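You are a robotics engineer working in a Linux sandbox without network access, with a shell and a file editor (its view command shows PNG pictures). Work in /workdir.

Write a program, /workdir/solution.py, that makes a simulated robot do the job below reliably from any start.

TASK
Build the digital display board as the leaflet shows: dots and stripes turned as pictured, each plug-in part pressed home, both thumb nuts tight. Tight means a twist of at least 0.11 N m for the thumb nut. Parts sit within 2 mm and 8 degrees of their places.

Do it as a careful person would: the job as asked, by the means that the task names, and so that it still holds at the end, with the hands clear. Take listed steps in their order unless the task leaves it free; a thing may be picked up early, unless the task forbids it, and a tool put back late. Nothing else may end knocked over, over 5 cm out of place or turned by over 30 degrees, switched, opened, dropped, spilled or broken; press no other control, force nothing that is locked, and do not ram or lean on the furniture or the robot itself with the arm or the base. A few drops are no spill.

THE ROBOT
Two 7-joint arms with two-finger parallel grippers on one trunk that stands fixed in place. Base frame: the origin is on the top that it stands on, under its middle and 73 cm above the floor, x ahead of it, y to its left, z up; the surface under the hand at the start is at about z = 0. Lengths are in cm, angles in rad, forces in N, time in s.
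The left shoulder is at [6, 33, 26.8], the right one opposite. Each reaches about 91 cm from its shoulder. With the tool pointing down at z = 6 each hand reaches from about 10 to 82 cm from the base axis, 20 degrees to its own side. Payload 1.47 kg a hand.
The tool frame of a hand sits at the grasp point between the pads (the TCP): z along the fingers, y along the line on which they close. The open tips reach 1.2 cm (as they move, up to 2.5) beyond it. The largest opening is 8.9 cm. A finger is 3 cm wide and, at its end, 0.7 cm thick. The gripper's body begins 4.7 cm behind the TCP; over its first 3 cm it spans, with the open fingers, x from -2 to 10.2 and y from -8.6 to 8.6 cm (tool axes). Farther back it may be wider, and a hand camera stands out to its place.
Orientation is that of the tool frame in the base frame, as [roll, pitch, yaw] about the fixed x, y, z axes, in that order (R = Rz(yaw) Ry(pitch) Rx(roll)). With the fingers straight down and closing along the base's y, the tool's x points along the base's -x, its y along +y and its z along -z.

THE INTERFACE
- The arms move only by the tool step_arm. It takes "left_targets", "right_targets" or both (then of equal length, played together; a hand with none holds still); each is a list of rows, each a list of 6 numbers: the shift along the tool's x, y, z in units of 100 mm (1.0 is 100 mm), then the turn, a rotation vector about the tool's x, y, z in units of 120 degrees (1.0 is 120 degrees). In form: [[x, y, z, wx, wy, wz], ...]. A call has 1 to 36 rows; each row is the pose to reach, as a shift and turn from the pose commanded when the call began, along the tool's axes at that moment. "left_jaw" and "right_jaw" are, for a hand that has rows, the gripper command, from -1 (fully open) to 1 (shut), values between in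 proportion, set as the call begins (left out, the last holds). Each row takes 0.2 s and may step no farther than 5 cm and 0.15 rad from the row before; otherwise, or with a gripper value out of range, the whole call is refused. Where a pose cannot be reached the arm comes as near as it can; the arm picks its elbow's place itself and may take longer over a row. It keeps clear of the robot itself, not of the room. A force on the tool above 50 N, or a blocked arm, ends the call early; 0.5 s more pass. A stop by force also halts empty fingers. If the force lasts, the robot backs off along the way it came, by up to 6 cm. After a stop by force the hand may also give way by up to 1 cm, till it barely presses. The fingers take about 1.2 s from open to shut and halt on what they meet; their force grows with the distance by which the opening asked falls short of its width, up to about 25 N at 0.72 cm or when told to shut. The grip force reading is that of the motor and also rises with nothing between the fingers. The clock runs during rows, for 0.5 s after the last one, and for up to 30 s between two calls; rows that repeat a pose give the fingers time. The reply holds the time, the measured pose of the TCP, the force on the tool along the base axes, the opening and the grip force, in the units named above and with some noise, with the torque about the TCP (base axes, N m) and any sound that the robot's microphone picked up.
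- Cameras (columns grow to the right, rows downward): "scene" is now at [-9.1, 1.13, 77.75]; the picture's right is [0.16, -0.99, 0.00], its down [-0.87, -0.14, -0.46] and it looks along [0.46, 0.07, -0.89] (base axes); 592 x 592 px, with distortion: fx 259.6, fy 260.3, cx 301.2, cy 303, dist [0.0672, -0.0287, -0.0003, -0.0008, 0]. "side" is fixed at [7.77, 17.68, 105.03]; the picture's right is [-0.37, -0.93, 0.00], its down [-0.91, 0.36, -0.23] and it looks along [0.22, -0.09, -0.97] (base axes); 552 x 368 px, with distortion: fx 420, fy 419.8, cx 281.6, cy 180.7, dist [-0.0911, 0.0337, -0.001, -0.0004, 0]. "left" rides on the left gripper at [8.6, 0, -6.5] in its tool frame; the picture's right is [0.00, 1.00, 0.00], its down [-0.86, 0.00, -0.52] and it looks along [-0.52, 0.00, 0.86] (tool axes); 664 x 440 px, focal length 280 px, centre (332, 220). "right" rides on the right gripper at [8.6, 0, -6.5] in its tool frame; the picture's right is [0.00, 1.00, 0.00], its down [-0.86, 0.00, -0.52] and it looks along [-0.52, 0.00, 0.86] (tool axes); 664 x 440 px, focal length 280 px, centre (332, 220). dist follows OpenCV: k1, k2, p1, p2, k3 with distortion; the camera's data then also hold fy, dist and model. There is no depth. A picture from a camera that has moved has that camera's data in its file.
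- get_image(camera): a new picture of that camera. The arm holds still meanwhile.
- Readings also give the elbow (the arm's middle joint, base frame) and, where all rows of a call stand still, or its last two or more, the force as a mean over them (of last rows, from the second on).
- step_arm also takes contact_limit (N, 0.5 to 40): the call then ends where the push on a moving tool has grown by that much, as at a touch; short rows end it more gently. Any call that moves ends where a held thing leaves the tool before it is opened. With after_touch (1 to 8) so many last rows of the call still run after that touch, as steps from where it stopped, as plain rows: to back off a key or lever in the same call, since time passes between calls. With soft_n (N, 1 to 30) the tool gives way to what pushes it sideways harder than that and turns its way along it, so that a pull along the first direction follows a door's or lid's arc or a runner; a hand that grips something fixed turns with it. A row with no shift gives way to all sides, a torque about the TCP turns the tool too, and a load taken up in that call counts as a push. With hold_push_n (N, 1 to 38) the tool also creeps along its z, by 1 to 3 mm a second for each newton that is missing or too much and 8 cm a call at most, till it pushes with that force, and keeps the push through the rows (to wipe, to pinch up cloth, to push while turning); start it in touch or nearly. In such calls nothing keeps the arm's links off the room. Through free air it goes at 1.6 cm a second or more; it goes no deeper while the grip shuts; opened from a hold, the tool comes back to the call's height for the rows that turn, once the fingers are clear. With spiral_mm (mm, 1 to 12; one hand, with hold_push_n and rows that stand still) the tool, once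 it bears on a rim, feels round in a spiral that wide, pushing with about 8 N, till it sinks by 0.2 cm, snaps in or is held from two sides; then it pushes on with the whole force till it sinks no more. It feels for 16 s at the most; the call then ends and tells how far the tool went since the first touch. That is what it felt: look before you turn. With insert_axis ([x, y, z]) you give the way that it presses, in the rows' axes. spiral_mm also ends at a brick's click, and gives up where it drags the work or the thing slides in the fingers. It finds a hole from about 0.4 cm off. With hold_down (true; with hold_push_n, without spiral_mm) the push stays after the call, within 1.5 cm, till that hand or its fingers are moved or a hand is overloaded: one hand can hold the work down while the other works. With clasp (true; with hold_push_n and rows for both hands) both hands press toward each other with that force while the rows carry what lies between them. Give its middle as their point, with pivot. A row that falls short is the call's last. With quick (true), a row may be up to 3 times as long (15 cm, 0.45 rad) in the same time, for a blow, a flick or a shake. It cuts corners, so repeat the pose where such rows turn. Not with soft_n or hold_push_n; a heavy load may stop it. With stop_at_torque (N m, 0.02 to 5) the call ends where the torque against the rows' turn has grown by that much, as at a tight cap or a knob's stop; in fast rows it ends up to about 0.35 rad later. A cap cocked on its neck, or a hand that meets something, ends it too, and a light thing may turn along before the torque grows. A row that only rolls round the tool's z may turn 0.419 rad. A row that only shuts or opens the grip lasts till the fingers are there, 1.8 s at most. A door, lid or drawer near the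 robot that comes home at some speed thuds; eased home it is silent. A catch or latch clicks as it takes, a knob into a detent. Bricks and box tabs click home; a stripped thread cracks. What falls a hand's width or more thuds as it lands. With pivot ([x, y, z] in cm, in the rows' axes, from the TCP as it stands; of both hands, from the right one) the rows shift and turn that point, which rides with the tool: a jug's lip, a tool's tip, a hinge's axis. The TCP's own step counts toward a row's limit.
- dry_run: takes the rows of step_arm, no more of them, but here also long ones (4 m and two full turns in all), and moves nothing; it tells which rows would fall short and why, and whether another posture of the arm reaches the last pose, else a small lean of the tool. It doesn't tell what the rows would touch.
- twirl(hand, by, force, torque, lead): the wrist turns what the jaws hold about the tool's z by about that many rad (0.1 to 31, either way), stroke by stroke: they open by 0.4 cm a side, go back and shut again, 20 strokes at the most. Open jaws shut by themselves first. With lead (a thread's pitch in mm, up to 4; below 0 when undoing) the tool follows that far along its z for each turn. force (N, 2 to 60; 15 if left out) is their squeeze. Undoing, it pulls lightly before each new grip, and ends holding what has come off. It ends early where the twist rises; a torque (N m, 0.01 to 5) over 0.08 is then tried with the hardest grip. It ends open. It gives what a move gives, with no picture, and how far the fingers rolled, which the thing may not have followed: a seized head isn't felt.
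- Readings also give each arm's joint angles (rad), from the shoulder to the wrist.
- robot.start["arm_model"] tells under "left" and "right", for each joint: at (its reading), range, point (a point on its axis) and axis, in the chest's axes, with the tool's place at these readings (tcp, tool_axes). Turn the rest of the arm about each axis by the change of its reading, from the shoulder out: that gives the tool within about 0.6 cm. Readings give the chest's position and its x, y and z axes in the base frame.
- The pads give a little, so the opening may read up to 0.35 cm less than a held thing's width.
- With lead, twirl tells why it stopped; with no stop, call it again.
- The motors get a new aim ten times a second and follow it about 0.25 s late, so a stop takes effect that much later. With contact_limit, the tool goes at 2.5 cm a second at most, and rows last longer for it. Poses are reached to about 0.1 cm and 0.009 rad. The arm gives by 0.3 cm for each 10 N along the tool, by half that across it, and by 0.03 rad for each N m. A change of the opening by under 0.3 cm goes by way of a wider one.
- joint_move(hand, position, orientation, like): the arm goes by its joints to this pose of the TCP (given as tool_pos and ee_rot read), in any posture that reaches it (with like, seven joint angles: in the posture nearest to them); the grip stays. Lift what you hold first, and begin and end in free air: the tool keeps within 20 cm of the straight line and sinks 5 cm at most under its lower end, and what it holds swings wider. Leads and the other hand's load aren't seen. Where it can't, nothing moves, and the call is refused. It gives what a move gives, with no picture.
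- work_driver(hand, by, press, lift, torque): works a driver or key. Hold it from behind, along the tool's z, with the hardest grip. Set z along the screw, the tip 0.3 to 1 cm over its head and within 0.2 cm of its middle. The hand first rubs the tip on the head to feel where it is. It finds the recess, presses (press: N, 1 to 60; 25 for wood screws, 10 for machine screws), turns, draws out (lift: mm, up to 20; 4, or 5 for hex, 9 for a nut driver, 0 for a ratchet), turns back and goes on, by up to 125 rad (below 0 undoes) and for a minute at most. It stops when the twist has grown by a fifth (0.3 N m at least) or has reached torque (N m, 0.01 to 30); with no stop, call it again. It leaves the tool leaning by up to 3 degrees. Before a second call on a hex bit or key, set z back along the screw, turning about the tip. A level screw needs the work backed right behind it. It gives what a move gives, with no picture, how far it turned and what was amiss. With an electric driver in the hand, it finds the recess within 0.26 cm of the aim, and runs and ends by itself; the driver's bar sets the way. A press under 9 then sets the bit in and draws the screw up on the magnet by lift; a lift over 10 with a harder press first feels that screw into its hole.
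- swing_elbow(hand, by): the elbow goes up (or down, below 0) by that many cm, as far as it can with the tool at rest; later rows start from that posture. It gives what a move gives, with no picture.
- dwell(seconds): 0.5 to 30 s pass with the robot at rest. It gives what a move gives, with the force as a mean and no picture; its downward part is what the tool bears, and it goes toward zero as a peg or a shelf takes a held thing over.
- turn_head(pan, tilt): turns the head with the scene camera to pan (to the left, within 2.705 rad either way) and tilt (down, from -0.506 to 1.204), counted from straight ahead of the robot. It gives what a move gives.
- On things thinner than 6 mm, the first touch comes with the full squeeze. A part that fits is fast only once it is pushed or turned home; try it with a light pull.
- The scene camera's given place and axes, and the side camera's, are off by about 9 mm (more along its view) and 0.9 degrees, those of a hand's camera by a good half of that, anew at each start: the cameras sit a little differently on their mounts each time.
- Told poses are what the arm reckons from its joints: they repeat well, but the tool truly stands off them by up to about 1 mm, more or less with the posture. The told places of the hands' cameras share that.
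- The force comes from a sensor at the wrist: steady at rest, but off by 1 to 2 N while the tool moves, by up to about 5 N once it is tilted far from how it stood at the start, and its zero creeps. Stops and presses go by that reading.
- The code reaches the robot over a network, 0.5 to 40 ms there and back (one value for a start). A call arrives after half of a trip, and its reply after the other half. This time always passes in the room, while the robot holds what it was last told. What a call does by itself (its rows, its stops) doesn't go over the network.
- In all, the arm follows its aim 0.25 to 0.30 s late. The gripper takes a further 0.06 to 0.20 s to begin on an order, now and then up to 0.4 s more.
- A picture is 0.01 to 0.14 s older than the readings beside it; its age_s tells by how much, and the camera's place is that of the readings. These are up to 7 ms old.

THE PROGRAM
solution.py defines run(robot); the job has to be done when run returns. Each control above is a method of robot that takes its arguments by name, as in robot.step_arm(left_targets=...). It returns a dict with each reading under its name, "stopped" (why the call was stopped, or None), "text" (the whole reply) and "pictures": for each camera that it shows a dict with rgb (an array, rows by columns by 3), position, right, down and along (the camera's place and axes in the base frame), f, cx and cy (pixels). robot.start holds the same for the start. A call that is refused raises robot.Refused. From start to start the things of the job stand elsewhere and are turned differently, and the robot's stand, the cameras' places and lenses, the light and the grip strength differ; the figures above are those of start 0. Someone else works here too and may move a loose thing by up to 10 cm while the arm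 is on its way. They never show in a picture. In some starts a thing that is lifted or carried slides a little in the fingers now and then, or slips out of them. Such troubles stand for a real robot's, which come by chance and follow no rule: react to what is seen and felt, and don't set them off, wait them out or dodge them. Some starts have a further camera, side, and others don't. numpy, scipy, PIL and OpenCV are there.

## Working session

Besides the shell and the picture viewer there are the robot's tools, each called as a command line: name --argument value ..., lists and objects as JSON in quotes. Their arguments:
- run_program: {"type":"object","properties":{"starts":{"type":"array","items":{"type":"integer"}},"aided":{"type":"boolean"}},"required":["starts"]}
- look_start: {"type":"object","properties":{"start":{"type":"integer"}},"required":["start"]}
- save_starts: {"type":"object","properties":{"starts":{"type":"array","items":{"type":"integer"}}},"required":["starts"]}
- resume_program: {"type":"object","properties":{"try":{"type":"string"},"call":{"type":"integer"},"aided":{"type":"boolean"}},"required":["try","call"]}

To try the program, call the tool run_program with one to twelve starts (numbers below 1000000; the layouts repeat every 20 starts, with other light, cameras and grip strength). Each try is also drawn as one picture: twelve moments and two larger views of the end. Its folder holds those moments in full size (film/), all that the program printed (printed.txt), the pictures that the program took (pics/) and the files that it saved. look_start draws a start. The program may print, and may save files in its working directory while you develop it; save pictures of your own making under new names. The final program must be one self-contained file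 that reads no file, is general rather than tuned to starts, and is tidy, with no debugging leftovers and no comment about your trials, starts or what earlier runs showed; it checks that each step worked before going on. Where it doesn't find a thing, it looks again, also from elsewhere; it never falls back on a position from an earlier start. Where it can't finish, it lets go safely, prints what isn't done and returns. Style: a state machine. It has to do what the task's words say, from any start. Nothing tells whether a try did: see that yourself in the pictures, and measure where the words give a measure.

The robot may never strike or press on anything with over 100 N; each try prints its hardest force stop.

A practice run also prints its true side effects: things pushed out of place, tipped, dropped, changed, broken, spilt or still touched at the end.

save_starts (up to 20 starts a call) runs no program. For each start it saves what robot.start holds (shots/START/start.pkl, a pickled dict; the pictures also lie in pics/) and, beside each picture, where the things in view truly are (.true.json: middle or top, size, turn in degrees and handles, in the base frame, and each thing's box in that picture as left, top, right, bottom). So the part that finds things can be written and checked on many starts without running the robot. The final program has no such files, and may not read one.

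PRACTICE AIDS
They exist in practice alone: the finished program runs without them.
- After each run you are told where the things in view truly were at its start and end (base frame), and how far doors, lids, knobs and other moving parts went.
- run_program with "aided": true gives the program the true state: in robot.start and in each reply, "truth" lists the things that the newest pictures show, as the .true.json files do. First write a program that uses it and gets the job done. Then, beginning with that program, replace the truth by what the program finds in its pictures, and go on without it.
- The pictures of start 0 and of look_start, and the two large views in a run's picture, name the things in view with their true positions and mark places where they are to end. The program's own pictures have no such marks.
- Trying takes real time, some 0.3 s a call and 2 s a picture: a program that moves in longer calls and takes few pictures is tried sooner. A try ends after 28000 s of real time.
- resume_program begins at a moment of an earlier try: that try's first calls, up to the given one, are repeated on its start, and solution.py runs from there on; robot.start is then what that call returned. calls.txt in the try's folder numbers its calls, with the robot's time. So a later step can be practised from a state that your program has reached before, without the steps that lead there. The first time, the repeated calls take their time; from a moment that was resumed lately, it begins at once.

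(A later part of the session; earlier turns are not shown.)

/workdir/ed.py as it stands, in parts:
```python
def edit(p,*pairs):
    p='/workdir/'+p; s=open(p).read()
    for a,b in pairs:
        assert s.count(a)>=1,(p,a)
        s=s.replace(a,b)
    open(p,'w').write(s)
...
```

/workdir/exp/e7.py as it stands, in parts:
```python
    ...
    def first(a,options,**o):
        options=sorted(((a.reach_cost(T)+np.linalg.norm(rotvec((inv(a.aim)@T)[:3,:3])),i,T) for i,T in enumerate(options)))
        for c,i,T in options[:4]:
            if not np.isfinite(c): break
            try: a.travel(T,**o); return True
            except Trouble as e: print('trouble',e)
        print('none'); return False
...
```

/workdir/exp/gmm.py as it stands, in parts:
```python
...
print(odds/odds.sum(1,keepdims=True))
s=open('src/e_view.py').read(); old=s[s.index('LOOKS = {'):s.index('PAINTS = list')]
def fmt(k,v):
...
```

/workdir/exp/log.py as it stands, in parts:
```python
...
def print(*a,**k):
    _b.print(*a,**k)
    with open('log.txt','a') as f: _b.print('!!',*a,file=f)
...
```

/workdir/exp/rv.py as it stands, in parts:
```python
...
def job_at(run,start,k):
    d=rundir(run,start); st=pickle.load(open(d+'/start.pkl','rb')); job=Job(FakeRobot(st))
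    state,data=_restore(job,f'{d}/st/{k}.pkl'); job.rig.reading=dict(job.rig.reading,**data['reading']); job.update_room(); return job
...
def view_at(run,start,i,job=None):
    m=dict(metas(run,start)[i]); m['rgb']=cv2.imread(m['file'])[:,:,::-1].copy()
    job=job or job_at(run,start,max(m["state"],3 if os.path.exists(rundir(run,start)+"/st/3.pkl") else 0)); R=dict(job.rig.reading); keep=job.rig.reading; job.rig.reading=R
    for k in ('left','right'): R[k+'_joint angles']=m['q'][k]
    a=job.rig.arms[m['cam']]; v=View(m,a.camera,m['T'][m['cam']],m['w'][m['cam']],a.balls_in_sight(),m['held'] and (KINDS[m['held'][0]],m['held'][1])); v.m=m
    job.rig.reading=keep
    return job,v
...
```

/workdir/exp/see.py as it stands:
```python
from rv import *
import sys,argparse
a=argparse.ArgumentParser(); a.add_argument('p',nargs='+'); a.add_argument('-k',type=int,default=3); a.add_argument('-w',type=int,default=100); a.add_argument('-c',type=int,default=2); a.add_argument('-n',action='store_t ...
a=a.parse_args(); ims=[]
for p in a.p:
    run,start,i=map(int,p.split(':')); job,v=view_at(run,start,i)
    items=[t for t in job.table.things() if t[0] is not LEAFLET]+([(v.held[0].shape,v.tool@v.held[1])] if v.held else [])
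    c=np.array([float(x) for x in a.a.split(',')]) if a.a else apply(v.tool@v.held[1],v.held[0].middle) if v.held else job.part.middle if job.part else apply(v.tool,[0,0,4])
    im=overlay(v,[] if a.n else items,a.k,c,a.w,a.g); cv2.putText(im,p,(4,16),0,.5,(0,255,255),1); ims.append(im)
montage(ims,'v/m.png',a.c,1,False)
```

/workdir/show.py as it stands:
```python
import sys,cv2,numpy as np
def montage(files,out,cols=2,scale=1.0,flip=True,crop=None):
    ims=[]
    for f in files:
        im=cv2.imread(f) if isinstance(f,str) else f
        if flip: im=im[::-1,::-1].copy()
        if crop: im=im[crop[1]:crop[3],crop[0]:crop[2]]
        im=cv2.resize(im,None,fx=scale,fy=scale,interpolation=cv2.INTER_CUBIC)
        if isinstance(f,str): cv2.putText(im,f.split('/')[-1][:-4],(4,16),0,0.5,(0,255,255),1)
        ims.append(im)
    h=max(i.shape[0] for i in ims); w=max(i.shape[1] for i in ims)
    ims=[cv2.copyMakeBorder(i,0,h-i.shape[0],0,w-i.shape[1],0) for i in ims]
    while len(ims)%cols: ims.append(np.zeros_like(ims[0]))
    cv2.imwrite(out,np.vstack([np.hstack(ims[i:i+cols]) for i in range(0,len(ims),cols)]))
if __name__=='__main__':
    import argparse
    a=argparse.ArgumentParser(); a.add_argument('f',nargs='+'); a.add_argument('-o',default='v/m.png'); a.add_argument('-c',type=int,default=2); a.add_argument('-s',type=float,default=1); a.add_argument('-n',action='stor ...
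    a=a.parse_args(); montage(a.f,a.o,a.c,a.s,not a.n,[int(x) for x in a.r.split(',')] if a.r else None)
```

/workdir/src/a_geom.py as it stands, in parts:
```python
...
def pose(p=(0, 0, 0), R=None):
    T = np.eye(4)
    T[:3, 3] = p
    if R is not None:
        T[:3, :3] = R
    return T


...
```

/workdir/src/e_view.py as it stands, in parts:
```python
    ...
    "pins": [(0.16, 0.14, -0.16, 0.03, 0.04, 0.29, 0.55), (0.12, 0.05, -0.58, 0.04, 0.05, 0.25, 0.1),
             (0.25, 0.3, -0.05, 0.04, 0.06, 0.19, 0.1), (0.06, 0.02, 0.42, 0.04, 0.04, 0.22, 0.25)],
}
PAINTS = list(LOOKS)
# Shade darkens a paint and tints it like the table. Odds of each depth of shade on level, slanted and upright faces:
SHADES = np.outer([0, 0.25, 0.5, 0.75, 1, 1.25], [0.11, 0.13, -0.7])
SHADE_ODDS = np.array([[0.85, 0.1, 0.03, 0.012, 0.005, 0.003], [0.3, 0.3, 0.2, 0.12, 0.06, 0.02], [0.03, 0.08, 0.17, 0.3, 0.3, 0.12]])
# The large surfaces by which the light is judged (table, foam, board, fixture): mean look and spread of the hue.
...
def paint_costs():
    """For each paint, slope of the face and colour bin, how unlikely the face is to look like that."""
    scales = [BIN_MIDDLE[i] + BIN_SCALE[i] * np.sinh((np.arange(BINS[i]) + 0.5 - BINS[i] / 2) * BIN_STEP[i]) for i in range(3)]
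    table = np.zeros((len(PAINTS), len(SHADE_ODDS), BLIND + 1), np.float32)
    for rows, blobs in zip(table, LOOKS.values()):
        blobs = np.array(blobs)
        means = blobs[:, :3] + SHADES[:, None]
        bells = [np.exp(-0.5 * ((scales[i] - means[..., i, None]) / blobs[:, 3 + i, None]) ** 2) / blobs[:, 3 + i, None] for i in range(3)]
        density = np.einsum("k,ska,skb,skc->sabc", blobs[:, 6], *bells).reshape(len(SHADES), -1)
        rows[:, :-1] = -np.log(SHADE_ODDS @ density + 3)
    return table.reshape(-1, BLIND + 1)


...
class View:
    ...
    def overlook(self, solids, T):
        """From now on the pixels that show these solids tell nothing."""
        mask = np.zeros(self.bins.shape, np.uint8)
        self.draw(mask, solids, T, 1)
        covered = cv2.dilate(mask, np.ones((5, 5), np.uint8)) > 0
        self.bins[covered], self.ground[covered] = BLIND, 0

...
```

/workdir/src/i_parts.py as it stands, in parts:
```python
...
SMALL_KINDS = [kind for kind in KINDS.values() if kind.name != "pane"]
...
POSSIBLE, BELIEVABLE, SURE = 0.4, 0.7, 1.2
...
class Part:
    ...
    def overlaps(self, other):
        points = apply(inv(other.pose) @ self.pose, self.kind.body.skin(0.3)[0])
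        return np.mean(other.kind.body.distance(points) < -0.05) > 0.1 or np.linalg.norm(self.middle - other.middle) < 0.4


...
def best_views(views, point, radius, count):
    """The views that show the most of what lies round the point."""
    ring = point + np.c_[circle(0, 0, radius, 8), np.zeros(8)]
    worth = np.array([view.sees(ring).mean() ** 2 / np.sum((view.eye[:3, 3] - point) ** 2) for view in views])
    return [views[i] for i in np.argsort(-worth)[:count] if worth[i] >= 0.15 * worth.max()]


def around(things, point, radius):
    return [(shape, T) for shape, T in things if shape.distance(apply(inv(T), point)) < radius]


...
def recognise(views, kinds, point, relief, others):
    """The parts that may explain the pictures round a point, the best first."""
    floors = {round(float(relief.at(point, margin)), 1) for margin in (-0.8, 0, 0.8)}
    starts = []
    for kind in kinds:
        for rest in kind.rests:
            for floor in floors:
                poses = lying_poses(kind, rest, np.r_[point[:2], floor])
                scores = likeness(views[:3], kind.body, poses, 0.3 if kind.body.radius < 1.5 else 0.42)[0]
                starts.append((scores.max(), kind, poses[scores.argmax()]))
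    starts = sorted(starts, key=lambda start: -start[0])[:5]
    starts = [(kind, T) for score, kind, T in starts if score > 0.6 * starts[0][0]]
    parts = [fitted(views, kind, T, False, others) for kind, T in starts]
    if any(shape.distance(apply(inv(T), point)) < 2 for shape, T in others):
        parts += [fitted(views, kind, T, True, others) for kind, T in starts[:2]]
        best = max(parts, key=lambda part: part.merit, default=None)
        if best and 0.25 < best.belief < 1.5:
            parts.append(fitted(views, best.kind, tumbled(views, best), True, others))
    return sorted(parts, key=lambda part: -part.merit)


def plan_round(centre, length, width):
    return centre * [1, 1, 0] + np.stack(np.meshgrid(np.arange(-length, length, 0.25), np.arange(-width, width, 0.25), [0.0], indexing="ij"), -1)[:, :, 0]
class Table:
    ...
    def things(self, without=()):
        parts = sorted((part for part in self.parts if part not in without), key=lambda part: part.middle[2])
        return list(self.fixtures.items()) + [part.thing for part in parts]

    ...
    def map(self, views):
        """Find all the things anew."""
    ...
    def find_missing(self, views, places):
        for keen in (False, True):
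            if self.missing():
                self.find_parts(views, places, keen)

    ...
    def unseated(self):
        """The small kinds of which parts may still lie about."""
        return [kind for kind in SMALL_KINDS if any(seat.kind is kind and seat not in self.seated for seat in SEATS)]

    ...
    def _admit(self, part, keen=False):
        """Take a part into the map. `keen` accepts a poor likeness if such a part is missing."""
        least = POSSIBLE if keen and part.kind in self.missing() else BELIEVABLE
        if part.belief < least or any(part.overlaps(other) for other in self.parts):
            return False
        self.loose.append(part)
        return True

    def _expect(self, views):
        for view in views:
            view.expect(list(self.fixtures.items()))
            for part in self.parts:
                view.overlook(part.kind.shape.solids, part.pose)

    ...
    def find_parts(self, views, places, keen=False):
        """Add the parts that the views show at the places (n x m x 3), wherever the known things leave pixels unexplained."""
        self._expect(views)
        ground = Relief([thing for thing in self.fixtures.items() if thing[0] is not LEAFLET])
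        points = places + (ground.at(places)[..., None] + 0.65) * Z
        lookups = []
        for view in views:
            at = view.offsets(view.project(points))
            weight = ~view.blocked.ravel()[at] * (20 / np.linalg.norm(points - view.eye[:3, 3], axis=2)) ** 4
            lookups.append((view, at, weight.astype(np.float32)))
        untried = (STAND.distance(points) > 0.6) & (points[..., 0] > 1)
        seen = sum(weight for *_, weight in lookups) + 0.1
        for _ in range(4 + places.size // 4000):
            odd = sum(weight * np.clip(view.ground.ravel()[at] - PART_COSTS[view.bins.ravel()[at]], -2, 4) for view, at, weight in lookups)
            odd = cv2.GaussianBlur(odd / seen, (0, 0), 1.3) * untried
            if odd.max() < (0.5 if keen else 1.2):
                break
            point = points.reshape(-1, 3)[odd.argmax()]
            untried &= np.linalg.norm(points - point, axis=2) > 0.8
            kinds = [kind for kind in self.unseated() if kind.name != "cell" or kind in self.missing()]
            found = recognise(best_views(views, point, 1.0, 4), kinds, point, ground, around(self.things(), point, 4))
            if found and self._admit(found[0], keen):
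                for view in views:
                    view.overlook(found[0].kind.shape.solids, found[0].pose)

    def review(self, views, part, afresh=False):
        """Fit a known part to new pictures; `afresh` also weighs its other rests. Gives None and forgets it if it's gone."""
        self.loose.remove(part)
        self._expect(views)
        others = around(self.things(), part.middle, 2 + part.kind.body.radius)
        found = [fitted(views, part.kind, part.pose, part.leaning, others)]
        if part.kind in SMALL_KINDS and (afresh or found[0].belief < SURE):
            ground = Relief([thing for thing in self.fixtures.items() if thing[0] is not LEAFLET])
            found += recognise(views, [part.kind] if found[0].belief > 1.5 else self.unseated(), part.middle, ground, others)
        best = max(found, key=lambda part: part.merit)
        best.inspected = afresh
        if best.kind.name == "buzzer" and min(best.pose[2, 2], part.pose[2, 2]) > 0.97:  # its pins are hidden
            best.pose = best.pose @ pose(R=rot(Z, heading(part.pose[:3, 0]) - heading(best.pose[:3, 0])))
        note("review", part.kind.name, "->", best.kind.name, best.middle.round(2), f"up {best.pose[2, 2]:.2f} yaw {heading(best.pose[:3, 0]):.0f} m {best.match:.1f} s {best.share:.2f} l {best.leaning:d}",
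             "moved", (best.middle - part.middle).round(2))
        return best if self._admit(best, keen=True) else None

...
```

```bash
cd /workdir && cat src/d_models.py src/b_kin.py; cat exp/rv.py lg.sh
```

```text
# ----------------------------------------------------------------------------
# The kit, the fixtures and the hand
# ----------------------------------------------------------------------------

PIN = 0.55
PCB_TOP, SOCKET_TOP, TIGHT_NUT = 1.6, 2.2, 3.55
STUDS = {"left": -7.9, "right": 7.9}
FULL_OPENING = 8.89


@dataclass(eq=False)
class Kind:
    """A sort of part. Its frame stands at its foot; a round body has its axis along z."""

    name: str
    size: tuple
    solids: list
    pins: list = ()
    round: bool = False
    spins: int = 1
    flips: bool = False

    def __post_init__(self):
        self.middle = np.array([0, 0, PIN * bool(self.pins) + self.size[2] / 2])
        self.half = np.array(self.size) / 2
        self.body = Shape(self.solids)
        self.shape = Shape(self.solids + list(self.pins))
        flips = [np.eye(3), rot(X, 180)][:1 + self.flips]
        self.same = [self.turned(rot(Z, 360 * i / self.spins) @ R) for i in range(self.spins) for R in flips]
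        self.rests, self.firmness = self._rests()

    def turned(self, R):
        return pose(self.middle) @ pose(R=R) @ pose(-self.middle)

    def _rests(self):
        """The poses in which the part lies on a level surface with its middle above the origin, and how firmly."""
        rests, firmness = [], []
        corners = self.shape.corners - self.middle
        for facet in ConvexHull(corners).equations:
            up, height = -facet[:3], -facet[3]
            R = Rotation.align_vectors([Z], [up])[0].as_matrix()
            feet = (corners[corners @ up < 0.02 - height] @ R[:2].T).astype(np.float32)
            margin = cv2.pointPolygonTest(cv2.convexHull(feet), (0, 0), True)
            if self.round and abs(up[2]) < 0.05:
                up, R, margin = Y, rot(X, 90), 0.2 * self.size[2]
            known = any(up @ (rest @ T)[2, :3] > 0.99 for rest in rests for T in self.same)
            if height < 2 and (margin > 0.145 * height or up[2] > 0.999) and not known:
                rests.append(pose(height * Z, R) @ pose(-self.middle))
                firmness.append(margin / height)
        return rests, firmness


def block(length, width, height, paint, top=None, x=0, y=0, z=0, **flags):
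    return prism(oblong(x, y, length, width), z, z + height, paint, top, **flags)


def disc(diameter, height, paint, top=None, bottom=None, x=0, y=0, z=0, n=24):
    return prism(circle(x, y, diameter / 2, n), z, z + height, paint, top, bottom)


def dot(x, y, diameter, z, paint):
    return mark(circle(x, y, diameter / 2, 12), z, paint)


def combs(length, apart):
    return [block(length, 0.08, PIN, "pins", y=y, thin=True) for y in (-apart / 2, apart / 2)]


def legs(span, count=2):
    return [block(0.1, 0.1, PIN, "wire", x=x) for x in np.linspace(-span / 2, span / 2, count)]


def digit():
    top = PIN + 0.85
    bars = [oblong(0.11 * y - 0.065, y, 1.0, 0.26) for y in (-1.19, 0, 1.19)]
    bars += [[(x + 0.11 * b + a, b) for a, b in oblong(0, y, 0.26, 0.95)] for x in (-0.63, 0.52) for y in (-0.6, 0.6)]
    marks = [mark(bar, top, "white") for bar in bars] + [dot(0.9, -1.24, 0.36, top, "red")]
    return Kind("digit", (2.5, 3.4, 0.85), [block(2.5, 3.4, 0.85, "grey", "face", z=PIN), *marks], combs(1.2, 2.54))


def colon():
    marks = [dot(0, y, 0.38, PIN + 0.85, "white") for y in (-0.6, 0.6)]
    return Kind("colon", (1.0, 3.4, 0.85), [block(1.0, 3.4, 0.85, "grey", "black", z=PIN), *marks], combs(0.45, 2.54), spins=2)


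def chip(name, length, width, spot, text, rows):
    marks = [dot(*spot, 0.3, PIN + 0.45, "white"), mark(oblong(0.2, 0, text, 0.33), PIN + 0.45, "text")]
    return Kind(name, (length, width, 0.45), [block(length, width, 0.45, "black", z=PIN), *marks], combs(length - 0.35, rows))


def capacitor(name, diameter, height, paint, apart):
    sleeve = ["stripe" if abs(i - 13) <= 1 else paint for i in range(27)]
    marks = [dot(0, 0, 0.8 * diameter, PIN + height, "lid"), mark(oblong(-0.45 * diameter, 0, 0.1 * diameter, 0.32 * diameter), PIN + height, "stripe")]
    return Kind(name, (diameter, diameter, height), [disc(diameter, height, sleeve, z=PIN, n=27), *marks], legs(apart), round=True)


def ring(name, diameter, height, paint, top, hole):
    mouth = dot(0, 0, hole, height, "hole")
    solids = [disc(diameter, height, paint, top, top), mouth, mouth.moved(pose(height * Z, rot(X, 180)))]
    return Kind(name, (diameter, diameter, height), solids, round=True, spins=24, flips=True)


def cap(paint):
    solids = [disc(1.28, 0.92, paint), dot(0, 0, 0.45, 0, "hole").moved(pose(R=rot(X, 180)))]
    return Kind(f"{paint} cap", (1.28, 1.28, 0.92), solids, round=True, spins=24)


def pane():
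    outline = [(i * x, j * y) for i, j in ((1, 1), (-1, 1), (-1, -1), (1, -1)) for x, y in ((8.8, 1.85), (8.55, 2.1))[::i * j]]
    holes = [dot(x, 0, 0.48, 0.25, "hole") for x in (-7.9, 7.9)]
    return Kind("pane", (17.6, 4.2, 0.25), [prism(outline, 0, 0.25, "glass"), *holes], spins=2)


KINDS = {kind.name: kind for kind in [
    digit(), colon(), pane(), cap("red"), cap("yellow"),
    chip("long chip", 3.55, 1.5, (-1.37, -0.51), 1.5, 1.2),
    chip("short chip", 2.0, 1.0, (-0.58, -0.29), 1.0, 0.76),
    capacitor("blue capacitor", 1.3, 2.15, "blue", 0.5),
    capacitor("brown capacitor", 1.0, 1.55, "brown", 0.35),
    Kind("relay", (1.9, 1.5, 1.45), [block(1.9, 1.5, 1.45, "orange", z=PIN)], combs(1.25, 1.0), spins=2),
    Kind("buzzer", (1.6, 1.6, 0.95), [disc(1.6, 0.95, "black", z=PIN), dot(0, 0, 0.26, PIN + 0.95, "pit")], legs(0.7, 3),
         round=True, spins=2),
    Kind("fuse", (0.62, 0.62, 3.2), [disc(0.62, 0.6, "metal", n=12), disc(0.58, 2.0, "white", z=0.6, n=12),
                                     disc(0.62, 0.6, "metal", z=2.6, n=12)], round=True, spins=24, flips=True),
    Kind("cell", (2.0, 2.0, 0.32), [disc(2.0, 0.32, "metal", "mirror", "mirror")], round=True, spins=24, flips=True),
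    ring("spacer", 1.1, 1.7, "nylon", "white", 0.5),
    ring("nut", 1.8, 0.72, "knurl", "brass", 0.44),
]}


@dataclass(eq=False)
class Seat:
    """Where a part belongs in the board's frame: x runs to the right and y to the back."""

    label: str
    kind: Kind
    place: np.ndarray
    entry: float = PIN  # how far above its place the part first meets the board
    push: float = 14.0  # the force that sends it home, N
    snaps: bool = True
    drop: float = 0.0  # how far above its place it may be let go


def lying(name, x, y, z, R):
    """The pose of a part on its side, from its middle."""
    return pose([x, y, z], R) @ pose(-KINDS[name].middle)


def seat(label, name, x, y, z=SOCKET_TOP - PIN, R=None, **how):
    return Seat(label, KINDS[name], pose([x, y, z]) if R is None else lying(name, x, y, z, R), **how)


SEATS = [
    *[seat(f"digit {i + 1}", "digit", x, 3.3) for i, x in enumerate((-5.1, -2.2, 2.2, 5.1))],
    seat("colon", "colon", 0, 3.3),
    seat("long chip", "long chip", -5.2, -1.2), seat("short chip", "short chip", -0.4, -1.2),
    seat("brown capacitor", "brown capacitor", 6.8, -1.2), seat("blue capacitor", "blue capacitor", 3.4, -1.2),
    seat("buzzer", "buzzer", -3.4, -4.3), seat("relay", "relay", -6.8, -4.3),
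    seat("fuse", "fuse", 0.1, -4.3, 2.4, rot(Y, 90) @ rot(Z, 90), entry=0.5),
    seat("cell", "cell", 3.5, -4.3, 2.6, rot(X, 90), entry=0.9, push=4, snaps=False, drop=0.5),
    *[seat(f"{paint} cap", f"{paint} cap", x, -4.3, 2.05, entry=0.45, push=17) for paint, x in (("red", 6.1), ("yellow", 8.3))],
    *[seat(f"{side} spacer", "spacer", x, 3.3, PCB_TOP, entry=2.95, push=4, snaps=False, drop=1.0) for side, x in STUDS.items()],
    seat("pane", "pane", 0, 3.3, 3.3, entry=1.25, push=4, snaps=False),
    *[seat(f"{side} nut", "nut", x, 3.3, 3.9, entry=0.65, push=4, snaps=False) for side, x in STUDS.items()],
]

# Where the rack keeps parts, in its own frame.
HOMES = {"pane": pose([0, 4.2, 2]), "fuse": lying("fuse", 0.45, -4.8, 2, rot(Y, 90) @ rot(Z, 90)), "cell": lying("cell", 5.4, -4.8, 2, rot(X, 90))}


def socket(x, y, length, width, slot, apart, foot=PCB_TOP, paint="black"):
    slots = [mark(oblong(x, y + dy, slot, 0.16), foot + 0.6, "pit") for dy in {-apart / 2, apart / 2}]
    return [block(length, width, 0.6, paint, x=x, y=y, z=foot), *slots]


def board_shape():
    solids = [block(23.35, 13.1, 0.5, "navy", y=0.15)]
    for i in (-1, 1):
        for j in (-1, 1):
            solids += [block(0.5, 1.7, 1.22, "navy", x=9.8 * i, y=0.15 + 5.7 * j, z=0.5),
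                       block(1.2, 0.5, 1.22, "navy", x=8.95 * i, y=0.15 + 6.3 * j, z=0.5)]
        solids += [dot(10.8 * i, 0.15, 0.8, 0.5, "metal"), disc(0.36, 2.95, "metal", x=7.9 * i, y=3.3, z=PCB_TOP, n=8),
                   block(0.5, 0.9, 0.9, "metal", x=0.1 + i, y=-4.3, z=PCB_TOP, thin=True),
                   block(0.1, 0.6, 1.0, "metal", x=0.1 + 1.73 * i, y=-4.3, z=PCB_TOP, thin=True),
                   block(1.2, 1.2, 0.43, "black", x=7.2 + 1.1 * i, y=-4.3, z=PCB_TOP),
                   disc(0.4, 0.47, "metal", x=7.2 + 1.1 * i, y=-4.3, z=2.03, n=8)]
    solids += [block(19, 12, 0.16, "green", y=0.15, z=PCB_TOP - 0.16), block(2.6, 0.9, 0.9, "black", x=3.5, y=-4.3, z=PCB_TOP)]
    for row in [(x, 3.3, 2.3, 3.2, 1.32, 2.54) for x in (-5.1, -2.2, 2.2, 5.1)] + [
            (0, 3.3, 1.0, 3.2, 0.56, 2.54), (-5.2, -1.2, 3.8, 1.8, 3.35, 1.2), (-0.4, -1.2, 2.2, 1.3, 1.75, 0.76),
            (3.4, -1.2, 1.3, 0.9, 0.65, 0), (6.8, -1.2, 1.1, 0.9, 0.49, 0), (-6.8, -4.3, 2.1, 1.7, 1.35, 1.0),
            (-3.4, -4.3, 1.5, 1.0, 0.9, 0)]:
        solids += socket(*row)
    return Shape(solids, 0.25)


def foam_shape():
    solids = [block(18, 13.6, 1.0, "pink")]
    for row in [(x, 4.0, 2.5, 3.4, 1.35, 2.54) for x in (-6.6, -2.2, 2.2, 6.6)] + [
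            (-7.0, -2.6, 1.2, 3.4, 0.6, 2.54), (-2.0, -0.4, 4.0, 2.0, 3.4, 1.2), (2.8, -0.4, 1.5, 1.1, 0.7, 0),
            (6.8, -0.4, 1.3, 1.1, 0.55, 0), (-2.0, -4.4, 2.4, 1.5, 1.8, 0.76), (2.8, -4.4, 2.3, 1.9, 1.4, 1.0),
            (6.8, -4.4, 1.7, 1.2, 0.95, 0)]:
        solids += socket(*row, foot=1.0, paint="pink")
    return Shape(solids, 0.3)


def rack_shape():
    solids = [block(19, 13.6, 1.0, "pine"), block(2.9, 1.1, 0.8, "pine", x=5.4, y=-4.8, z=1)]
    for i in (-1, 1):
        solids += [block(0.75, 3.2, 1.0, "pine", x=5.5 * i, y=4.2, z=1), block(0.35, 1.25, 0.9, "pine", x=0.45 + i, y=-4.8, z=1),
                   disc(0.3, 0.8, "pine", x=-5.4 + 1.8 * i, y=-0.6, z=1, n=6)]
    return Shape(solids, 0.3)


BOARD, FOAM, RACK = board_shape(), foam_shape(), rack_shape()
LEAFLET = Shape([prism([(0, 0), (22, 0), (22, 34), (20, 34)], -21, 21, "print").moved(pose(R=rot(X, 90)))], 0.5)
FULL_RACK = Shape(RACK.solids + [KINDS["pane"].solids[0].moved(HOMES["pane"])], 0.3)


# The camera mast and the columns of the arms.
POSTS = np.array([[0, 0, 0], [6, 33, 0], [6, -33, 0]])
STAND = Shape([disc(9.9, 5.5, "black", n=16), disc(7, 9, "black", n=12), block(20, 5.3, 2.6, "black", x=-2.7, z=8.1),
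               disc(4, 75, "black", n=8).moved(pose([-0.5, 0, 10], rot(Y, -9))),
               *[disc(width, height, "paper", x=x, y=y, n=16) for x, y, _ in POSTS[1:] for width, height in ((9.6, 20), (12.8, 1.2))]], 0.3)


def room_shape(board, leaflets):
    """What the arms keep clear of, from the board's place and the poses that the leaflet may have."""
    walls = [block(400, 100, 280, "paper", y=board[1] + 61.5 + 50, z=-80), block(100, 400, 280, "paper", x=board[0] + 39 + 50, z=-80)]
    columns = [disc(14.8, 20, "paper", x=x, y=y, n=16) for x, y, _ in POSTS[1:]]  # the robot keeps this far from itself
    return Shape(walls + columns + STAND.solids[:4] + [solid.moved(T) for T in leaflets for solid in LEAFLET.solids])


# Spheres round the hand in the tool frame (x, y, z, radius); the last HAND_TIPS are the fingers.
HAND_BALLS = np.array([[0, 0, -13, 5], [0, 2.5, -8.5, 4], [0, -2.5, -8.5, 4], [0, 6, -5, 2.6], [0, -6, -5, 2.6],
                       [8.9, 0, -6.8, 2.3], [6, 0, -10, 2.3], [0, 2.5, -2, 2.2], [0, -2.5, -2, 2.2], [0, 0, 0.8, 1.7]])
HAND_TIPS = 3


def fingertip(opening):
    """How far the fingers reach beyond the TCP."""
    return np.sqrt(5.5 ** 2 - (opening / 2 - 0.9) ** 2) - 3.03


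def finger_solids(opening):
    """The plate, the rib and the links of both fingers, in the tool frame."""
    y, z = 0.51 * opening - 0.014, fingertip(opening)

    def rib(half, outline):
        return prism(outline, -half, half, "black").moved(pose(R=np.array([Y, Z, X]).T))

    plate = [(-1.6, z - 4.1), (-1.6, z - 0.23), (-1.37, z), (1.37, z), (1.6, z - 0.23), (1.6, z - 4.1)]
    finger = [prism(plate, -y - 0.62, -y, "black").moved(pose(R=rot(X, 90))),
              rib(0.8, oblong(y + 0.96, z - 2.4, 0.69, 2.48)),
              rib(2.3, [(y + 0.1, z - 4.4), (y + 0.7, z - 3.9), (y + 1.5, z - 4.2), (y + 1.6, z - 5.0), (2.7, -7.5), (0.3, -7.5)]),
              rib(1.1, [(y, z - 3.4), (y + 1.5, z - 3.4), (0.6 * y + 4.5, -5.5), (0.6 * y + 0.7, -5.5)])]
    return finger + [solid.moved(pose(R=rot(Z, 180))) for solid in finger]

# ----------------------------------------------------------------------------
# Arm kinematics
# ----------------------------------------------------------------------------


class Chain:
    """One arm's joints, from the model that the robot tells."""

    def __init__(self, model, chest):
        self.at = np.array(model["at"])
        self.low, self.high = np.array(model["range"]).T
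        self.points = np.array(model["point"]) + chest
        self.axes = unit(model["axis"])
        self.tool = pose(np.array(model["tcp"]) + chest, Rotation.from_matrix(np.array(model["tool_axes"]).T).as_matrix())
        self.shoulder = self.points[0]
        self.sense = np.sign(self.axes[0, 2])
        self.balls = self._balls()

    def _balls(self):
        """Spheres round the links: (joint that carries it, centre at the model's readings, radius)."""
        upright = self.frames(np.zeros((1, 7)))[0]
        outline = [(1, 0, 0, 6, 6), (1, 0, 9, 4, 6), (2, 0, 18, 0, 6), (2, 5.2, 29.3, 3, 6), (3, 5.2, 29.3, 6.5, 5),
                   (3, -2.5, 31, 5, 5), (3, -2.5, 39, 2, 5), (4, -2.5, 47, 0, 5), (4, -2.5, 55, 3, 5),
                   (4, -2.5, 63.5, 4, 5), (5, -10, 63.5, 0, 5), (5, -10, 70, 0, 4.5)]
        return [(j, apply(inv(upright[j]), self.shoulder + [x, s * y, z]), r)
                for j, x, z, y, r in outline for s in ((1, -1) if y else (1,))]

    def frames(self, q):
        """For postures q (n x 7), how each link has moved from the model's readings."""
        out = np.empty((len(q), 7, 4, 4))
        T = np.eye(4)
        for j in range(7):
            K = np.cross(np.eye(3), self.axes[j])
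            a = (q[:, j] - self.at[j])[:, None, None]
            step = np.tile(np.eye(4), (len(q), 1, 1))
            step[:, :3, :3] += np.sin(a) * K + (1 - np.cos(a)) * (K @ K)
            step[:, :3, 3] = self.points[j] - step[:, :3, :3] @ self.points[j]
            out[:, j] = T = T @ step
        return out

    def tool_at(self, q):
        return self.frames(np.atleast_2d(q))[:, 6] @ self.tool

    def spheres(self, q):
        """Centres (n x k x 3) and radii (k) of the spheres round the links."""
        F = self.frames(np.atleast_2d(q))
        centres = np.stack([F[:, j, :3, :3] @ c + F[:, j, :3, 3] for j, c, _ in self.balls], 1)
        return centres, np.array([r for _, _, r in self.balls])

    def solve(self, targets, q, rounds=25):
        """Postures near q (n x 7) that reach the targets (n x 4 x 4), and which of them do."""
        q = np.array(q, float)
        for _ in range(rounds):
            F = self.frames(q)
            T = F[:, 6] @ self.tool
            error = np.hstack([(targets[:, :3, 3] - T[:, :3, 3]) / 30,
                               rotvec(targets[:, :3, :3] @ T[:, :3, :3].transpose(0, 2, 1))])
            size = np.linalg.norm(error, axis=1)
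            if size.max() < 3e-4:
                break
            axes = np.einsum("njab,jb->nja", F[:, :, :3, :3], self.axes)
            points = np.einsum("njab,jb->nja", F[:, :, :3, :3], self.points) + F[:, :, :3, 3]
            J = np.concatenate([np.cross(axes, T[:, None, :3, 3] - points) / 30, axes], 2)
            gain = np.linalg.solve(J.transpose(0, 2, 1) @ J + 1e-3 * np.eye(6), error[..., None])
            step = (J @ gain)[..., 0]
            q += step / np.maximum(1, np.abs(step).max(1, keepdims=True) / 0.5)
            q[:, :6] = np.clip(q[:, :6], self.low[:6], self.high[:6])
        q[:, 6] = wrap(q[:, 6], 2 * np.pi)
        return q, (size < 2e-3) & (self.slack(q) >= 0)

    def slack(self, q):
        """How far the postures are from the nearest joint limit."""
        return np.minimum(q - self.low, self.high - q).min(-1)

    def postures(self, target):
        """Postures that reach the target with the elbow swung to different sides."""
        flange = apply(target, [0, 0, -15]) - self.shoulder
        toward = np.arctan2(flange[1], flange[0])
        bend = np.interp(np.hypot(*flange[:2]), [20, 70], [-0.5, 0.8])
        seeds = [[self.sense * (toward - swing), bend, self.sense * swing, 2.6 - bend, 0, 0.6, 0]
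                 for swing in (0, 0.4, -0.4, 0.8, -0.8, 1.3, -1.3)]
        seeds += [[self.sense * toward, bend, 0, 2.6 - bend, roll, 0.3, 0] for roll in (1.2, -1.2, 2.4, -2.4)]
        seeds = np.array(seeds)
        spin = (self.tool_at(seeds)[:, :3, :3].transpose(0, 2, 1) @ target[:3, :3])
        seeds[:, 6] = self.sense * np.arctan2(spin[:, 1, 0] - spin[:, 0, 1], spin[:, 0, 0] + spin[:, 1, 1])
        q, good = self.solve(np.tile(target, (len(seeds), 1, 1)), seeds)
        return q[good]
"""dev: rebuild views and job state of a logged run"""
from data import *
exec(open('/workdir/exp/log.py').read().split('RESUME=None')[0].split('_look=Arm.look')[0].replace('def print(','def _p(').replace('def note(','def _n('))
def note(*a): print('  .',*a)
class FakeRobot:
    Refused=type('Refused',(Exception,),{})
    def __init__(s,st): s.start=st
def job_at(run,start,k):
    d=rundir(run,start); st=pickle.load(open(d+'/start.pkl','rb')); job=Job(FakeRobot(st))
    state,data=_restore(job,f'{d}/st/{k}.pkl'); job.rig.reading=dict(job.rig.reading,**data['reading']); job.update_room(); return job
_M={}
def metas(run,start):
    if (run,start) not in _M:
        d=rundir(run,start); meta=pickle.load(open(d+'/meta.pkl','rb'))
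        files=[f for f in sorted(glob.glob(d+'/pics/*.png'),key=lambda f:int(os.path.basename(f).split('_')[0])) if not os.path.basename(f).startswith('000')]
        for m,f in zip(meta,files[len(files)-len(meta):]): m['file']=f
        _M[run,start]=meta
    return _M[run,start]
def view_at(run,start,i,job=None):
    m=dict(metas(run,start)[i]); m['rgb']=cv2.imread(m['file'])[:,:,::-1].copy()
    job=job or job_at(run,start,max(m["state"],3 if os.path.exists(rundir(run,start)+"/st/3.pkl") else 0)); R=dict(job.rig.reading); keep=job.rig.reading; job.rig.reading=R
    for k in ('left','right'): R[k+'_joint angles']=m['q'][k]
    a=job.rig.arms[m['cam']]; v=View(m,a.camera,m['T'][m['cam']],m['w'][m['cam']],a.balls_in_sight(),m['held'] and (KINDS[m['held'][0]],m['held'][1])); v.m=m
    job.rig.reading=keep
    return job,v
import lib; lib.note=note
def _leans(T): R=T[:3,:3]; return f'{heading(R[:,0]):.0f}/{np.degrees(np.arctan2(R[2,0],-R[2,2])):.0f}/{np.degrees(np.arcsin(R[2,1])):.0f}'
leans=_leans
#!/bin/bash
# lg.sh RUN START FROM_STATE TO_STATE : part of a log
f=$(printf 'runs/%03d_start%s/log.txt' $1 $2)
sed -n "/^\[$3\] /,/^\[$4\] /p" $f | cut -c1-${5:-190}
```

```bash
cd /workdir && cat src/f_fit.py | sed -n 1,120p; cat exp/t_parts.py; cat exp/t_31.py; cat ed.py
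```

```text
# ----------------------------------------------------------------------------
# Fitting shapes to pictures
# ----------------------------------------------------------------------------

RANDOM = np.random.default_rng(0)


def nudged(T, centre, moves):
    """The pose T after each of the moves: a shift and a rotation vector about the centre, in base axes."""
    moves = np.atleast_2d(moves)
    turns = Rotation.from_rotvec(moves[:, 3:]).as_matrix()
    poses = np.tile(np.eye(4), (len(moves), 1, 1))
    poses[:, :3, :3] = turns @ T[:3, :3]
    poses[:, :3, 3] = turns @ (T[:3, 3] - centre) + centre + moves[:, :3]
    return poses


def likeness(views, shape, poses, step, shaded=False):
    """How much better than the ground behind it the shape explains the pictures at each pose, and its area in them.

    With `shaded`, faces that the shape itself hides are left out; that is slower.
    """
    points, areas, paints = shape.skin(step)
    poses = np.reshape(poses, (-1, 4, 4))
    score, area, whole = np.zeros((3, len(poses)))
    batch = 1 + 60000 // len(points)
    for some in (slice(i, i + batch) for i in range(0, len(poses), batch)):
        looks = look_of(paints, poses[some, 2, :3] @ unit(areas).T) * (BLIND + 1)
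        for view in views:
            local = (inv(view.eye) @ poses[some]).astype(np.float32)
            seen = points @ local[:, :3, :3].transpose(0, 2, 1) + local[:, None, :3, 3]
            eyes = -np.einsum("nab,na->nb", local[:, :3, :3], local[:, :3, 3])
            weight = np.maximum(0, eyes @ areas.T - np.sum(areas * points, 1)) * view.camera.focal ** 2 / np.maximum(seen[..., 2], 3) ** 3
            if shaded:
                weight *= [~shape.hides(points, eye) for eye in eyes]
            at = view.offsets(view.pixels(seen))
            bins = view.bins.ravel()[at]
            score[some] += np.sum(weight * (view.ground.ravel()[at] - COSTS.ravel()[looks + bins]), 1)
            area[some] += np.sum(weight * (bins != BLIND), 1)
            whole[some] += weight.sum(1)
    return score, np.maximum(area, whole / 2)


def climb(score, T, centre, play, rounds=8, tries=100):
    """The best pose near T, found by drawing poses ever closer round the best ones so far."""
    mean, cover = np.zeros(6), play.T @ play
    for _ in range(rounds):
        moves = np.vstack([mean, RANDOM.multivariate_normal(mean, cover, tries)])
        best = moves[np.argsort(-score(nudged(T, centre, moves)))[:tries // 8]]
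        cover = 0.3 * cover + 0.7 * (best - mean).T @ (best - mean) / len(best)
        mean = best.mean(0)
    return nudged(T, centre, mean)[0]


class Outline:
    """The edges of a shape as they are found in a picture, within `reach` pixels of where its pose puts them."""

    def __init__(self, view, shape, T, reach, others=(), among=None, with_print=False):
        self.view = view
        points, steps, one, two, paints, printed = shape.edges
        eye = apply(inv(T), view.eye[:3, 3])
        first, second = np.sum(one * (eye - points), 1) > 0, np.sum(two * (eye - points), 1) > 0
        keep = ((first ^ second) | (first & second & (paints[:, 0] != paints[:, 1]))) & (~printed | (with_print or reach < 2.5))
        keep &= among(points) if among else view.sees(apply(T, points))
        for blocker, place, grow in [(shape, T, -0.005), *[(*other, 0.08) for other in others]]:
            keep[keep] = ~blocker.hides(apply(inv(place) @ T, points[keep]), apply(inv(place), view.eye[:3, 3]), grow)
        self.points = points[keep]
        self.pixels = view.project(apply(T, self.points))
        along = view.project(apply(T, self.points + steps[keep])) - self.pixels
        self.normals = unit(along)[:, ::-1] * [1, -1]
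        self.lengths = np.minimum(np.linalg.norm(along, axis=1), 4)
        self.weights, self.slopes = self.lengths, np.zeros((0, 1))
        if keep.any():
            self._search(unit(along), reach)

    def _search(self, along, reach):
        across = np.arange(-reach - 1, reach + 1.1, 0.5)
        line = self.pixels[:, None] + across[:, None] * self.normals[:, None]
        lines = [(line + k * along[:, None]).astype(np.float32) for k in (-1, 0, 1)]
        profile = sum(cv2.remap(self.view.smooth, places, None, cv2.INTER_LINEAR).astype(np.float32) for places in lines)
        slope = self.slopes = np.linalg.norm(profile[:, 2:] - profile[:, :-2], axis=2) / (profile[:, 1:-1].mean((1, 2)) + 90)[:, None]
        peaks = slope[:, 1:-1] * (slope[:, 1:-1] >= np.maximum(slope[:, 2:], slope[:, :-2]))
        i = (peaks * np.exp(-0.5 * (across[2:-2] / reach) ** 2)).argmax(1)
        rows = np.arange(len(i))
        before, top, after = (slope[rows, i + k] for k in range(3))
        offset = across[2 + i] + np.clip(0.25 * (before - after) / np.minimum(before - 2 * top + after, -1e-6), -0.5, 0.5)
        self.pixels = self.pixels + offset[:, None] * self.normals
        self.weights = self.lengths * np.clip((peaks[rows, i] - 0.03) / 0.08, 0, 1)

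    def misses(self, T):
        return np.sum((self.view.project(apply(T, self.points)) - self.pixels) * self.normals, 1)


def share_found(outlines, poses):
    found = sum(outline.weights @ np.exp(-outline.misses(T) ** 2) for outline, T in zip(outlines, poses))
    return found / (sum(outline.lengths.sum() for outline in outlines) + 1e-6)


def descend(misses, weights, spread, scale, guess=0):
    """The values, each about zero within its spread, that make the misses least. Misses over `scale` count little."""
    spread = np.asarray(spread, float)
    guess = guess + np.zeros(len(spread))
    start = misses(guess)
    slopes = np.stack([(misses(guess + 1e-3 * row) - start) / 1e-3 for row in np.diag(spread)], 1)
    x = guess / spread
    start = start - slopes @ x
    for _ in range(5):
        trust = 0.1 * weights / (scale ** 2 + (start + slopes @ x) ** 2)
        x = -np.linalg.solve((slopes.T * trust) @ slopes + np.eye(len(x)), (slopes.T * trust) @ start)
    return x * spread


def snug(views, shape, T, play, reaches=(3, 2, 1.5), others=(), among=None):
    """The pose near T at which the edges fit best, and the share of the edges that are found there."""
    start, centre, x = T, apply(T, shape.centre), 0
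    for reach in reaches:
        outlines = [Outline(view, shape, T, reach, others, among) for view in views]

        def misses(values):
from data import *
import sys
NAME={'digit module':'digit','colon module':'colon','orange relay':'relay','buzzer module':'buzzer','white fuse':'fuse','coin cell':'cell','white spacer':'spacer','red window pane':'pane'}
def short(n): return NAME.get(n) or ('nut' if 'nut' in n else 'red cap' if 'red' in n else 'yellow cap' if 'yellow' in n else n)
FIX={'leaflet':LEAFLET,'board':BOARD,'foam':FOAM,'rack':RACK}
def dump(tb,f): pickle.dump(({n:tb.fixtures[sh] for n,sh in FIX.items() if sh in tb.fixtures},[(p.kind.name,p.pose,p.leaning,p.score,p.match,p.share) for p in tb.loose]),open(f,'wb'))
def undump(f):
    fx,ps=pickle.load(open(f,'rb')); tb=Table(fx['board']); tb.fixtures={FIX[n]:T for n,T in fx.items()}; tb.loose=[Part(KINDS[p[0]],*p[1:]) for p in ps]; return tb
if __name__=='__main__':
  for s in map(int,sys.argv[1:]):
    rig,st,V,B=calibrated(s); t=time.time(); tb=Table(B); tb.find_fixtures(V); tb.find_at_home(V); tb.find_missing(V,plan_round(B[:3,3],30,48)); P=tb.loose; dump(tb,f'exp/table{s}.pkl')
    TT=all_truth(V); line=[]; used=set()
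    for x in TT:
        c=np.array(x['centre']); d=[np.linalg.norm(apply(p.pose,p.kind.shape.centre)-c) for p in P]; i=int(np.argmin(d)); p=P[i]; n=short(x['name'])
        if d[i]>1.5: line.append(f'MISS {n} {c}'); continue
        used.add(i); tilt=angle_between(p.pose[:3,2],Z); bad=p.kind.name!=n or d[i]>.35
        if n not in('fuse','cell','spacer','nut'):
            bad|=abs(tilt-x['tilt'])>12 or (x['tilt']<60 and n not in('buzzer','red cap','yellow cap') and abs(wrap(heading(p.pose[:3,0])-x['yaw'],360/p.kind.spins))>12)
        if bad: line.append(f"{n}->{p.kind.name} d={d[i]:.1f} t={x['tilt']}/{tilt:.0f} y={x['yaw']}/{heading(p.pose[:3,0]):.0f} m={p.match:.1f} s={p.share:.2f} {p.leaning:d}")
    small=('nut','red cap','yellow cap')
    print(s,round(time.time()-t),'s',f'min b{min(P[i].belief for i in used):.1f}','|',' | '.join(line),' extra:',' | '.join(f'{p.kind.name} {p.middle[0]:.0f},{p.middle[1]:.0f} m{p.match:.1f} s{p.share:.2f}' for i,p in enumerate(P) if i not in used and not (p.kind.name in small and p.belief>1)),[int(sum(p.kind.name==n and p.belief>1 for p in P)) for n in small],flush=True)
from t_cal2 import *
import lib
job,VV,rough=raw(24,31)
for name,V in VV.items():
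    for v in V: v.expect([])
    B,share=calibrate(job.rig.arms[name].camera,V[:4],seek(V[:4],BOARD,range(-120,-59,5))[0])
    for v in V: v.develop()
V=VV['left']+VV['right']; job.table=Table(B)
rec=lib.recognise
P=np.array([[37.3,33.9,2.5],[30.5,27.7,1.9]])
def r2(views,kinds,point,relief,others):
    f=rec(views,kinds,point,relief,others)
    if np.linalg.norm(P[:,:2]-point[:2],axis=1).min()<2.5: print(point.round(1),[V.index(v) for v in views],*[f"\n     {p.kind.name} {p.middle.round(1)} up {p.pose[2,2]:.2f} l{p.leaning:d} merit {p.merit:.0f} m {p.match:.1f} s {p.share:.2f}" for p in f[:3]])
    return f
lib.recognise=r2
t=time.time(); job.table.map(V); print(time.time()-t)
print([(p.kind.name,round(p.belief,1)) for p in job.table.loose])
def edit(p,*pairs):
    p='/workdir/'+p; s=open(p).read()
    for a,b in pairs:
        assert s.count(a)>=1,(p,a)
        s=s.replace(a,b)
    open(p,'w').write(s)
def cut(p,a,b,new=''):
    """replace from a up to (not including) b"""
    p='/workdir/'+p; s=open(p).read(); i=s.index(a); j=s.index(b,i) if b else len(s)
    open(p,'w').write(s[:i]+new+s[j:])
```

```bash
cd /workdir && cp -r src /tmp/src26 && cat > /tmp/e1.py <<'E'
import sys; sys.path.insert(0,'/workdir')
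from ed import *
edit('src/e_view.py',
 ('''# Shade darkens a paint and tints it like the table. Odds of each depth of shade on level, slanted and upright faces:
SHADES = np.outer([0, 0.25, 0.5, 0.75, 1, 1.25], [0.11, 0.13, -0.7])
''','''# Shade darkens a paint, tints it like the table and blurs its hue. Odds of each depth of it on level, slanted and upright faces:
SHADES, SHADE_BLURS = (np.outer([0, 0.25, 0.5, 0.75, 1, 1.25], change) for change in ([0.11, 0.13, -0.7], [0.06, 0.06, 0]))
'''),
 ('''        means = blobs[:, :3] + SHADES[:, None]
        bells = [np.exp(-0.5 * ((scales[i] - means[..., i, None]) / blobs[:, 3 + i, None]) ** 2) / blobs[:, 3 + i, None] for i in range(3)]
''','''        means, spreads = blobs[:, :3] + SHADES[:, None], np.hypot(blobs[:, 3:6], SHADE_BLURS[:, None])
        bells = [np.exp(-0.5 * ((scales[i] - means[..., i, None]) / spreads[..., i, None]) ** 2) / spreads[..., i, None] for i in range(3)]
'''),
 ('''             (0.25, 0.3, -0.05, 0.04, 0.06, 0.19, 0.1), (0.06, 0.02, 0.42, 0.04, 0.04, 0.22, 0.25)],''',
  '''             (0.25, 0.3, -0.05, 0.04, 0.06, 0.19, 0.1), (0.06, 0.02, 0.42, 0.04, 0.04, 0.22, 0.2), (0.08, 0.05, 0.9, 0.04, 0.05, 0.22, 0.05)],'''))
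E
python3 /tmp/e1.py; cat py; sed -n 1,20p lib.py; grep -n "pic 4[6-9]\|pic 5[0-6]\|^\[\|!!\|review" runs/026_start47/log.txt | sed -n '/pic 46/,/pic 56/p' | cut -c1-170
```

```text
#!/bin/bash
cd /workdir; PYTHONPATH=/workdir:/workdir/exp:$PYTHONPATH exec python3 "$@"
# dev: loads the sources into the caller's namespace
import glob as _g, os as _o, time
for _f in sorted(_g.glob('/workdir/src/[a-z]_*.py')):
    exec(compile(open(_f).read(),_f,'exec'))
np.set_printoptions(precision=3,suppress=True,linewidth=170)
from show import montage
250:   #193 pic 46 right e=[ 0.11 -0.01  0.02] [-4  4 -6]
251:  . review long chip -> long chip [ 7.53 15.04  0.78] up 1.00 yaw 107 m 6.2 s 0.74 l 0 moved [ 0.08 -0.01  0.  ]
252:[36] call 193 PLAN long chip 
253:[37] call 193 PICK long chip right cost 2.6 w 1.5 gap 0.45 -73/0/0 > 90/0/0 seats=True at [ 7.5 15.   0. ]
262:   #202 pic 47 right e=[ 0.01  0.01 -0.01] [ 3 -2  5]
267:[38] call 205 SEAT long chip 
269:!! long chip: the part slipped out of the fingers
270:[39] call 206 RECOVER long chip 
273:[40] call 208 CHOOSE long chip 
274:[41] call 208 SEARCH long chip 
276:   #210 pic 48 right e=[ 0.01  0.1  -0.01] [4 4 4]
278:   #212 pic 49 right e=[-0.03 -0.09 -0.05] [-6 -3  0]
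279:[42] call 212 CHOOSE long chip 
280:[43] call 212 INSPECT long chip 
285:   #217 pic 50 left e=[-0.02  0.06 -0.06] [-1 -1  0]
287:   #219 pic 51 left e=[ 0.04 -0.06  0.01] [-1 -1  0]
288:  . review long chip -> long chip [17.11 10.97  0.36] up -0.61 yaw 89 m -2.3 s 0.01 l 1 moved [-0.41 -0.03 -0.18]
289:[44] call 219 CHOOSE long chip 
290:[45] call 219 SEARCH long chip 
294:   #223 pic 52 left e=[ 0.01  0.02 -0.02] [-1  1 -1]
296:   #225 pic 53 left e=[ 0.02  0.   -0.  ] [-1  1 -1]
297:[46] call 225 CHOOSE long chip 
298:[47] call 225 SEARCH long chip 
299:[48] call 225 INSPECT long chip 
301:   #227 pic 54 left e=[0.01 0.   0.  ] [ 4 -2  1]
303:   #229 pic 55 left e=[ 0.02 -0.02 -0.01] [-2 -1 -1]
304:  . review buzzer -> buzzer [20.28 -1.56  2.99] up 0.00 yaw -24 m 0.9 s 0.41 l 0 moved [0.11 0.44 1.1 ]
305:[49] call 229 CHOOSE long chip 
306:[50] call 229 SEARCH long chip 
309:   #232 pic 56 left e=[ 0.02 -0.01 -0.01] [ 0 -2  3]
```

```bash
cd /workdir && cat > /tmp/e2.py <<'E'
import sys; sys.path.insert(0,'/workdir')
from ed import *
edit('src/i_parts.py',
 ('''        """Take a part into the map. `keen` accepts a poor likeness if such a part is missing."""
        least = POSSIBLE if keen and part.kind in self.missing() else BELIEVABLE
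        if part.belief < least or any(part.overlaps(other) for other in self.parts):
            return False
''','''        """Take a part into the map. If such a part is missing a fair likeness will do, and with `keen` a poor one."""
        if part.kind not in self.missing():
            credible = part.belief > (SURE if part.kind in SMALL_KINDS else POSSIBLE)
        else:
            credible = part.belief > BELIEVABLE or (keen and (part.belief > POSSIBLE or (part.share > 0.5 and part.match > 0.25)))
        if not credible or any(part.overlaps(other) for other in self.parts):
            return False
'''),
 ('''    def _expect(self, views):''','''    def _likeliest(self, parts):
        missing = self.missing()
        return max(parts, key=lambda part: part.merit * (1 if part.kind in missing else 0.65))

    def _expect(self, views):'''),
 ('''            kinds = [kind for kind in self.unseated() if kind.name != "cell" or kind in self.missing()]
            found = recognise(best_views(views, point, 1.0, 4), kinds, point, ground, around(self.things(), point, 4))
            if found and self._admit(found[0], keen):
                for view in views:
                    view.overlook(found[0].kind.shape.solids, found[0].pose)
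''','''            kinds = [kind for kind in self.unseated() if kind in self.missing() or not (keen or kind.name == "cell")]
            found = recognise(best_views(views, point, 1.0, 4), kinds, point, ground, around(self.things(), point, 4))
            if found and self._admit(part := self._likeliest(found), keen):
                for view in views:
                    view.overlook(part.kind.shape.solids, part.pose)
'''),
 ('''        best = max(found, key=lambda part: part.merit)
        best.inspected = afresh''','''            if self._likeliest(found).belief < SURE:
                found += recognise(views, self.missing(), part.middle, ground, others)
        best = self._likeliest(found)
        best.inspected = afresh'''),
 ('''    """The parts that may explain the pictures round a point, the best first."""''','''    """The parts that may explain the pictures round a point."""'''),
 ('''    return sorted(parts, key=lambda part: -part.merit)


def plan_round''','''    return parts


def plan_round'''))
E
python3 /tmp/e2.py; python3 --version; cat > exp/t_47.py <<'E'
from rv import *
import lib
for k,pics in ((41,(48,49)),(41,(54,55))):
    job=job_at(26,47,k); V=[view_at(26,47,i,job)[1] for i in pics]
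    known=list(job.table.loose); t=time.time()
    job.table.find_missing(V,plan_round(np.array([18,0,0.]),14,14))
    print(pics,round(time.time()-t),[(p.kind.name,p.middle.round(1),round(p.pose[2,2],2),round(p.match,2),round(p.share,2)) for p in job.table.loose if p not in known])
    for p in [p for p in job.table.loose if p not in known]:
        W=[view_at(26,47,i,job)[1] for i in (54,55)]
        if np.linalg.norm(p.middle[:2]-[19.5,-1.3])<3: print('  ',job.table.review(W,p,True) is not None)
E
./py exp/t_47.py
```

```text
Python 3.13.15
(48, 49) 0 []
(54, 55) 0 []
```

```bash
cd /workdir && cat > /tmp/t.py <<'E'
from rv import *
for k in (37,41,42,44):
    job=job_at(26,47,k); print(k,[(p.kind.name,p.middle.round(1).tolist(),round(p.belief,1)) for p in job.table.loose if 'chip' in p.kind.name or p.belief<1.5],[k.name for k in job.table.missing()])
E
./py /tmp/t.py; ./py exp/see.py 26:47:48 26:47:46 -a 17.5,11,0.5 -w 90 -k 3
```

```text
37 [('short chip', [13.6, 26.1, 0.8], np.float64(3.9)), ('long chip', [17.5, 11.0, 0.5], np.float64(1.2)), ('long chip', [7.5, 15.0, 0.8], np.float64(4.6))] []
41 [('short chip', [13.6, 26.1, 0.8], np.float64(3.9)), ('long chip', [17.5, 11.0, 0.5], np.float64(1.2))] []
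42 [('short chip', [13.6, 26.1, 0.8], np.float64(3.9)), ('long chip', [17.5, 11.0, 0.5], np.float64(1.2))] []
44 [('short chip', [13.6, 26.1, 0.8], np.float64(3.9))] ['long chip']
```

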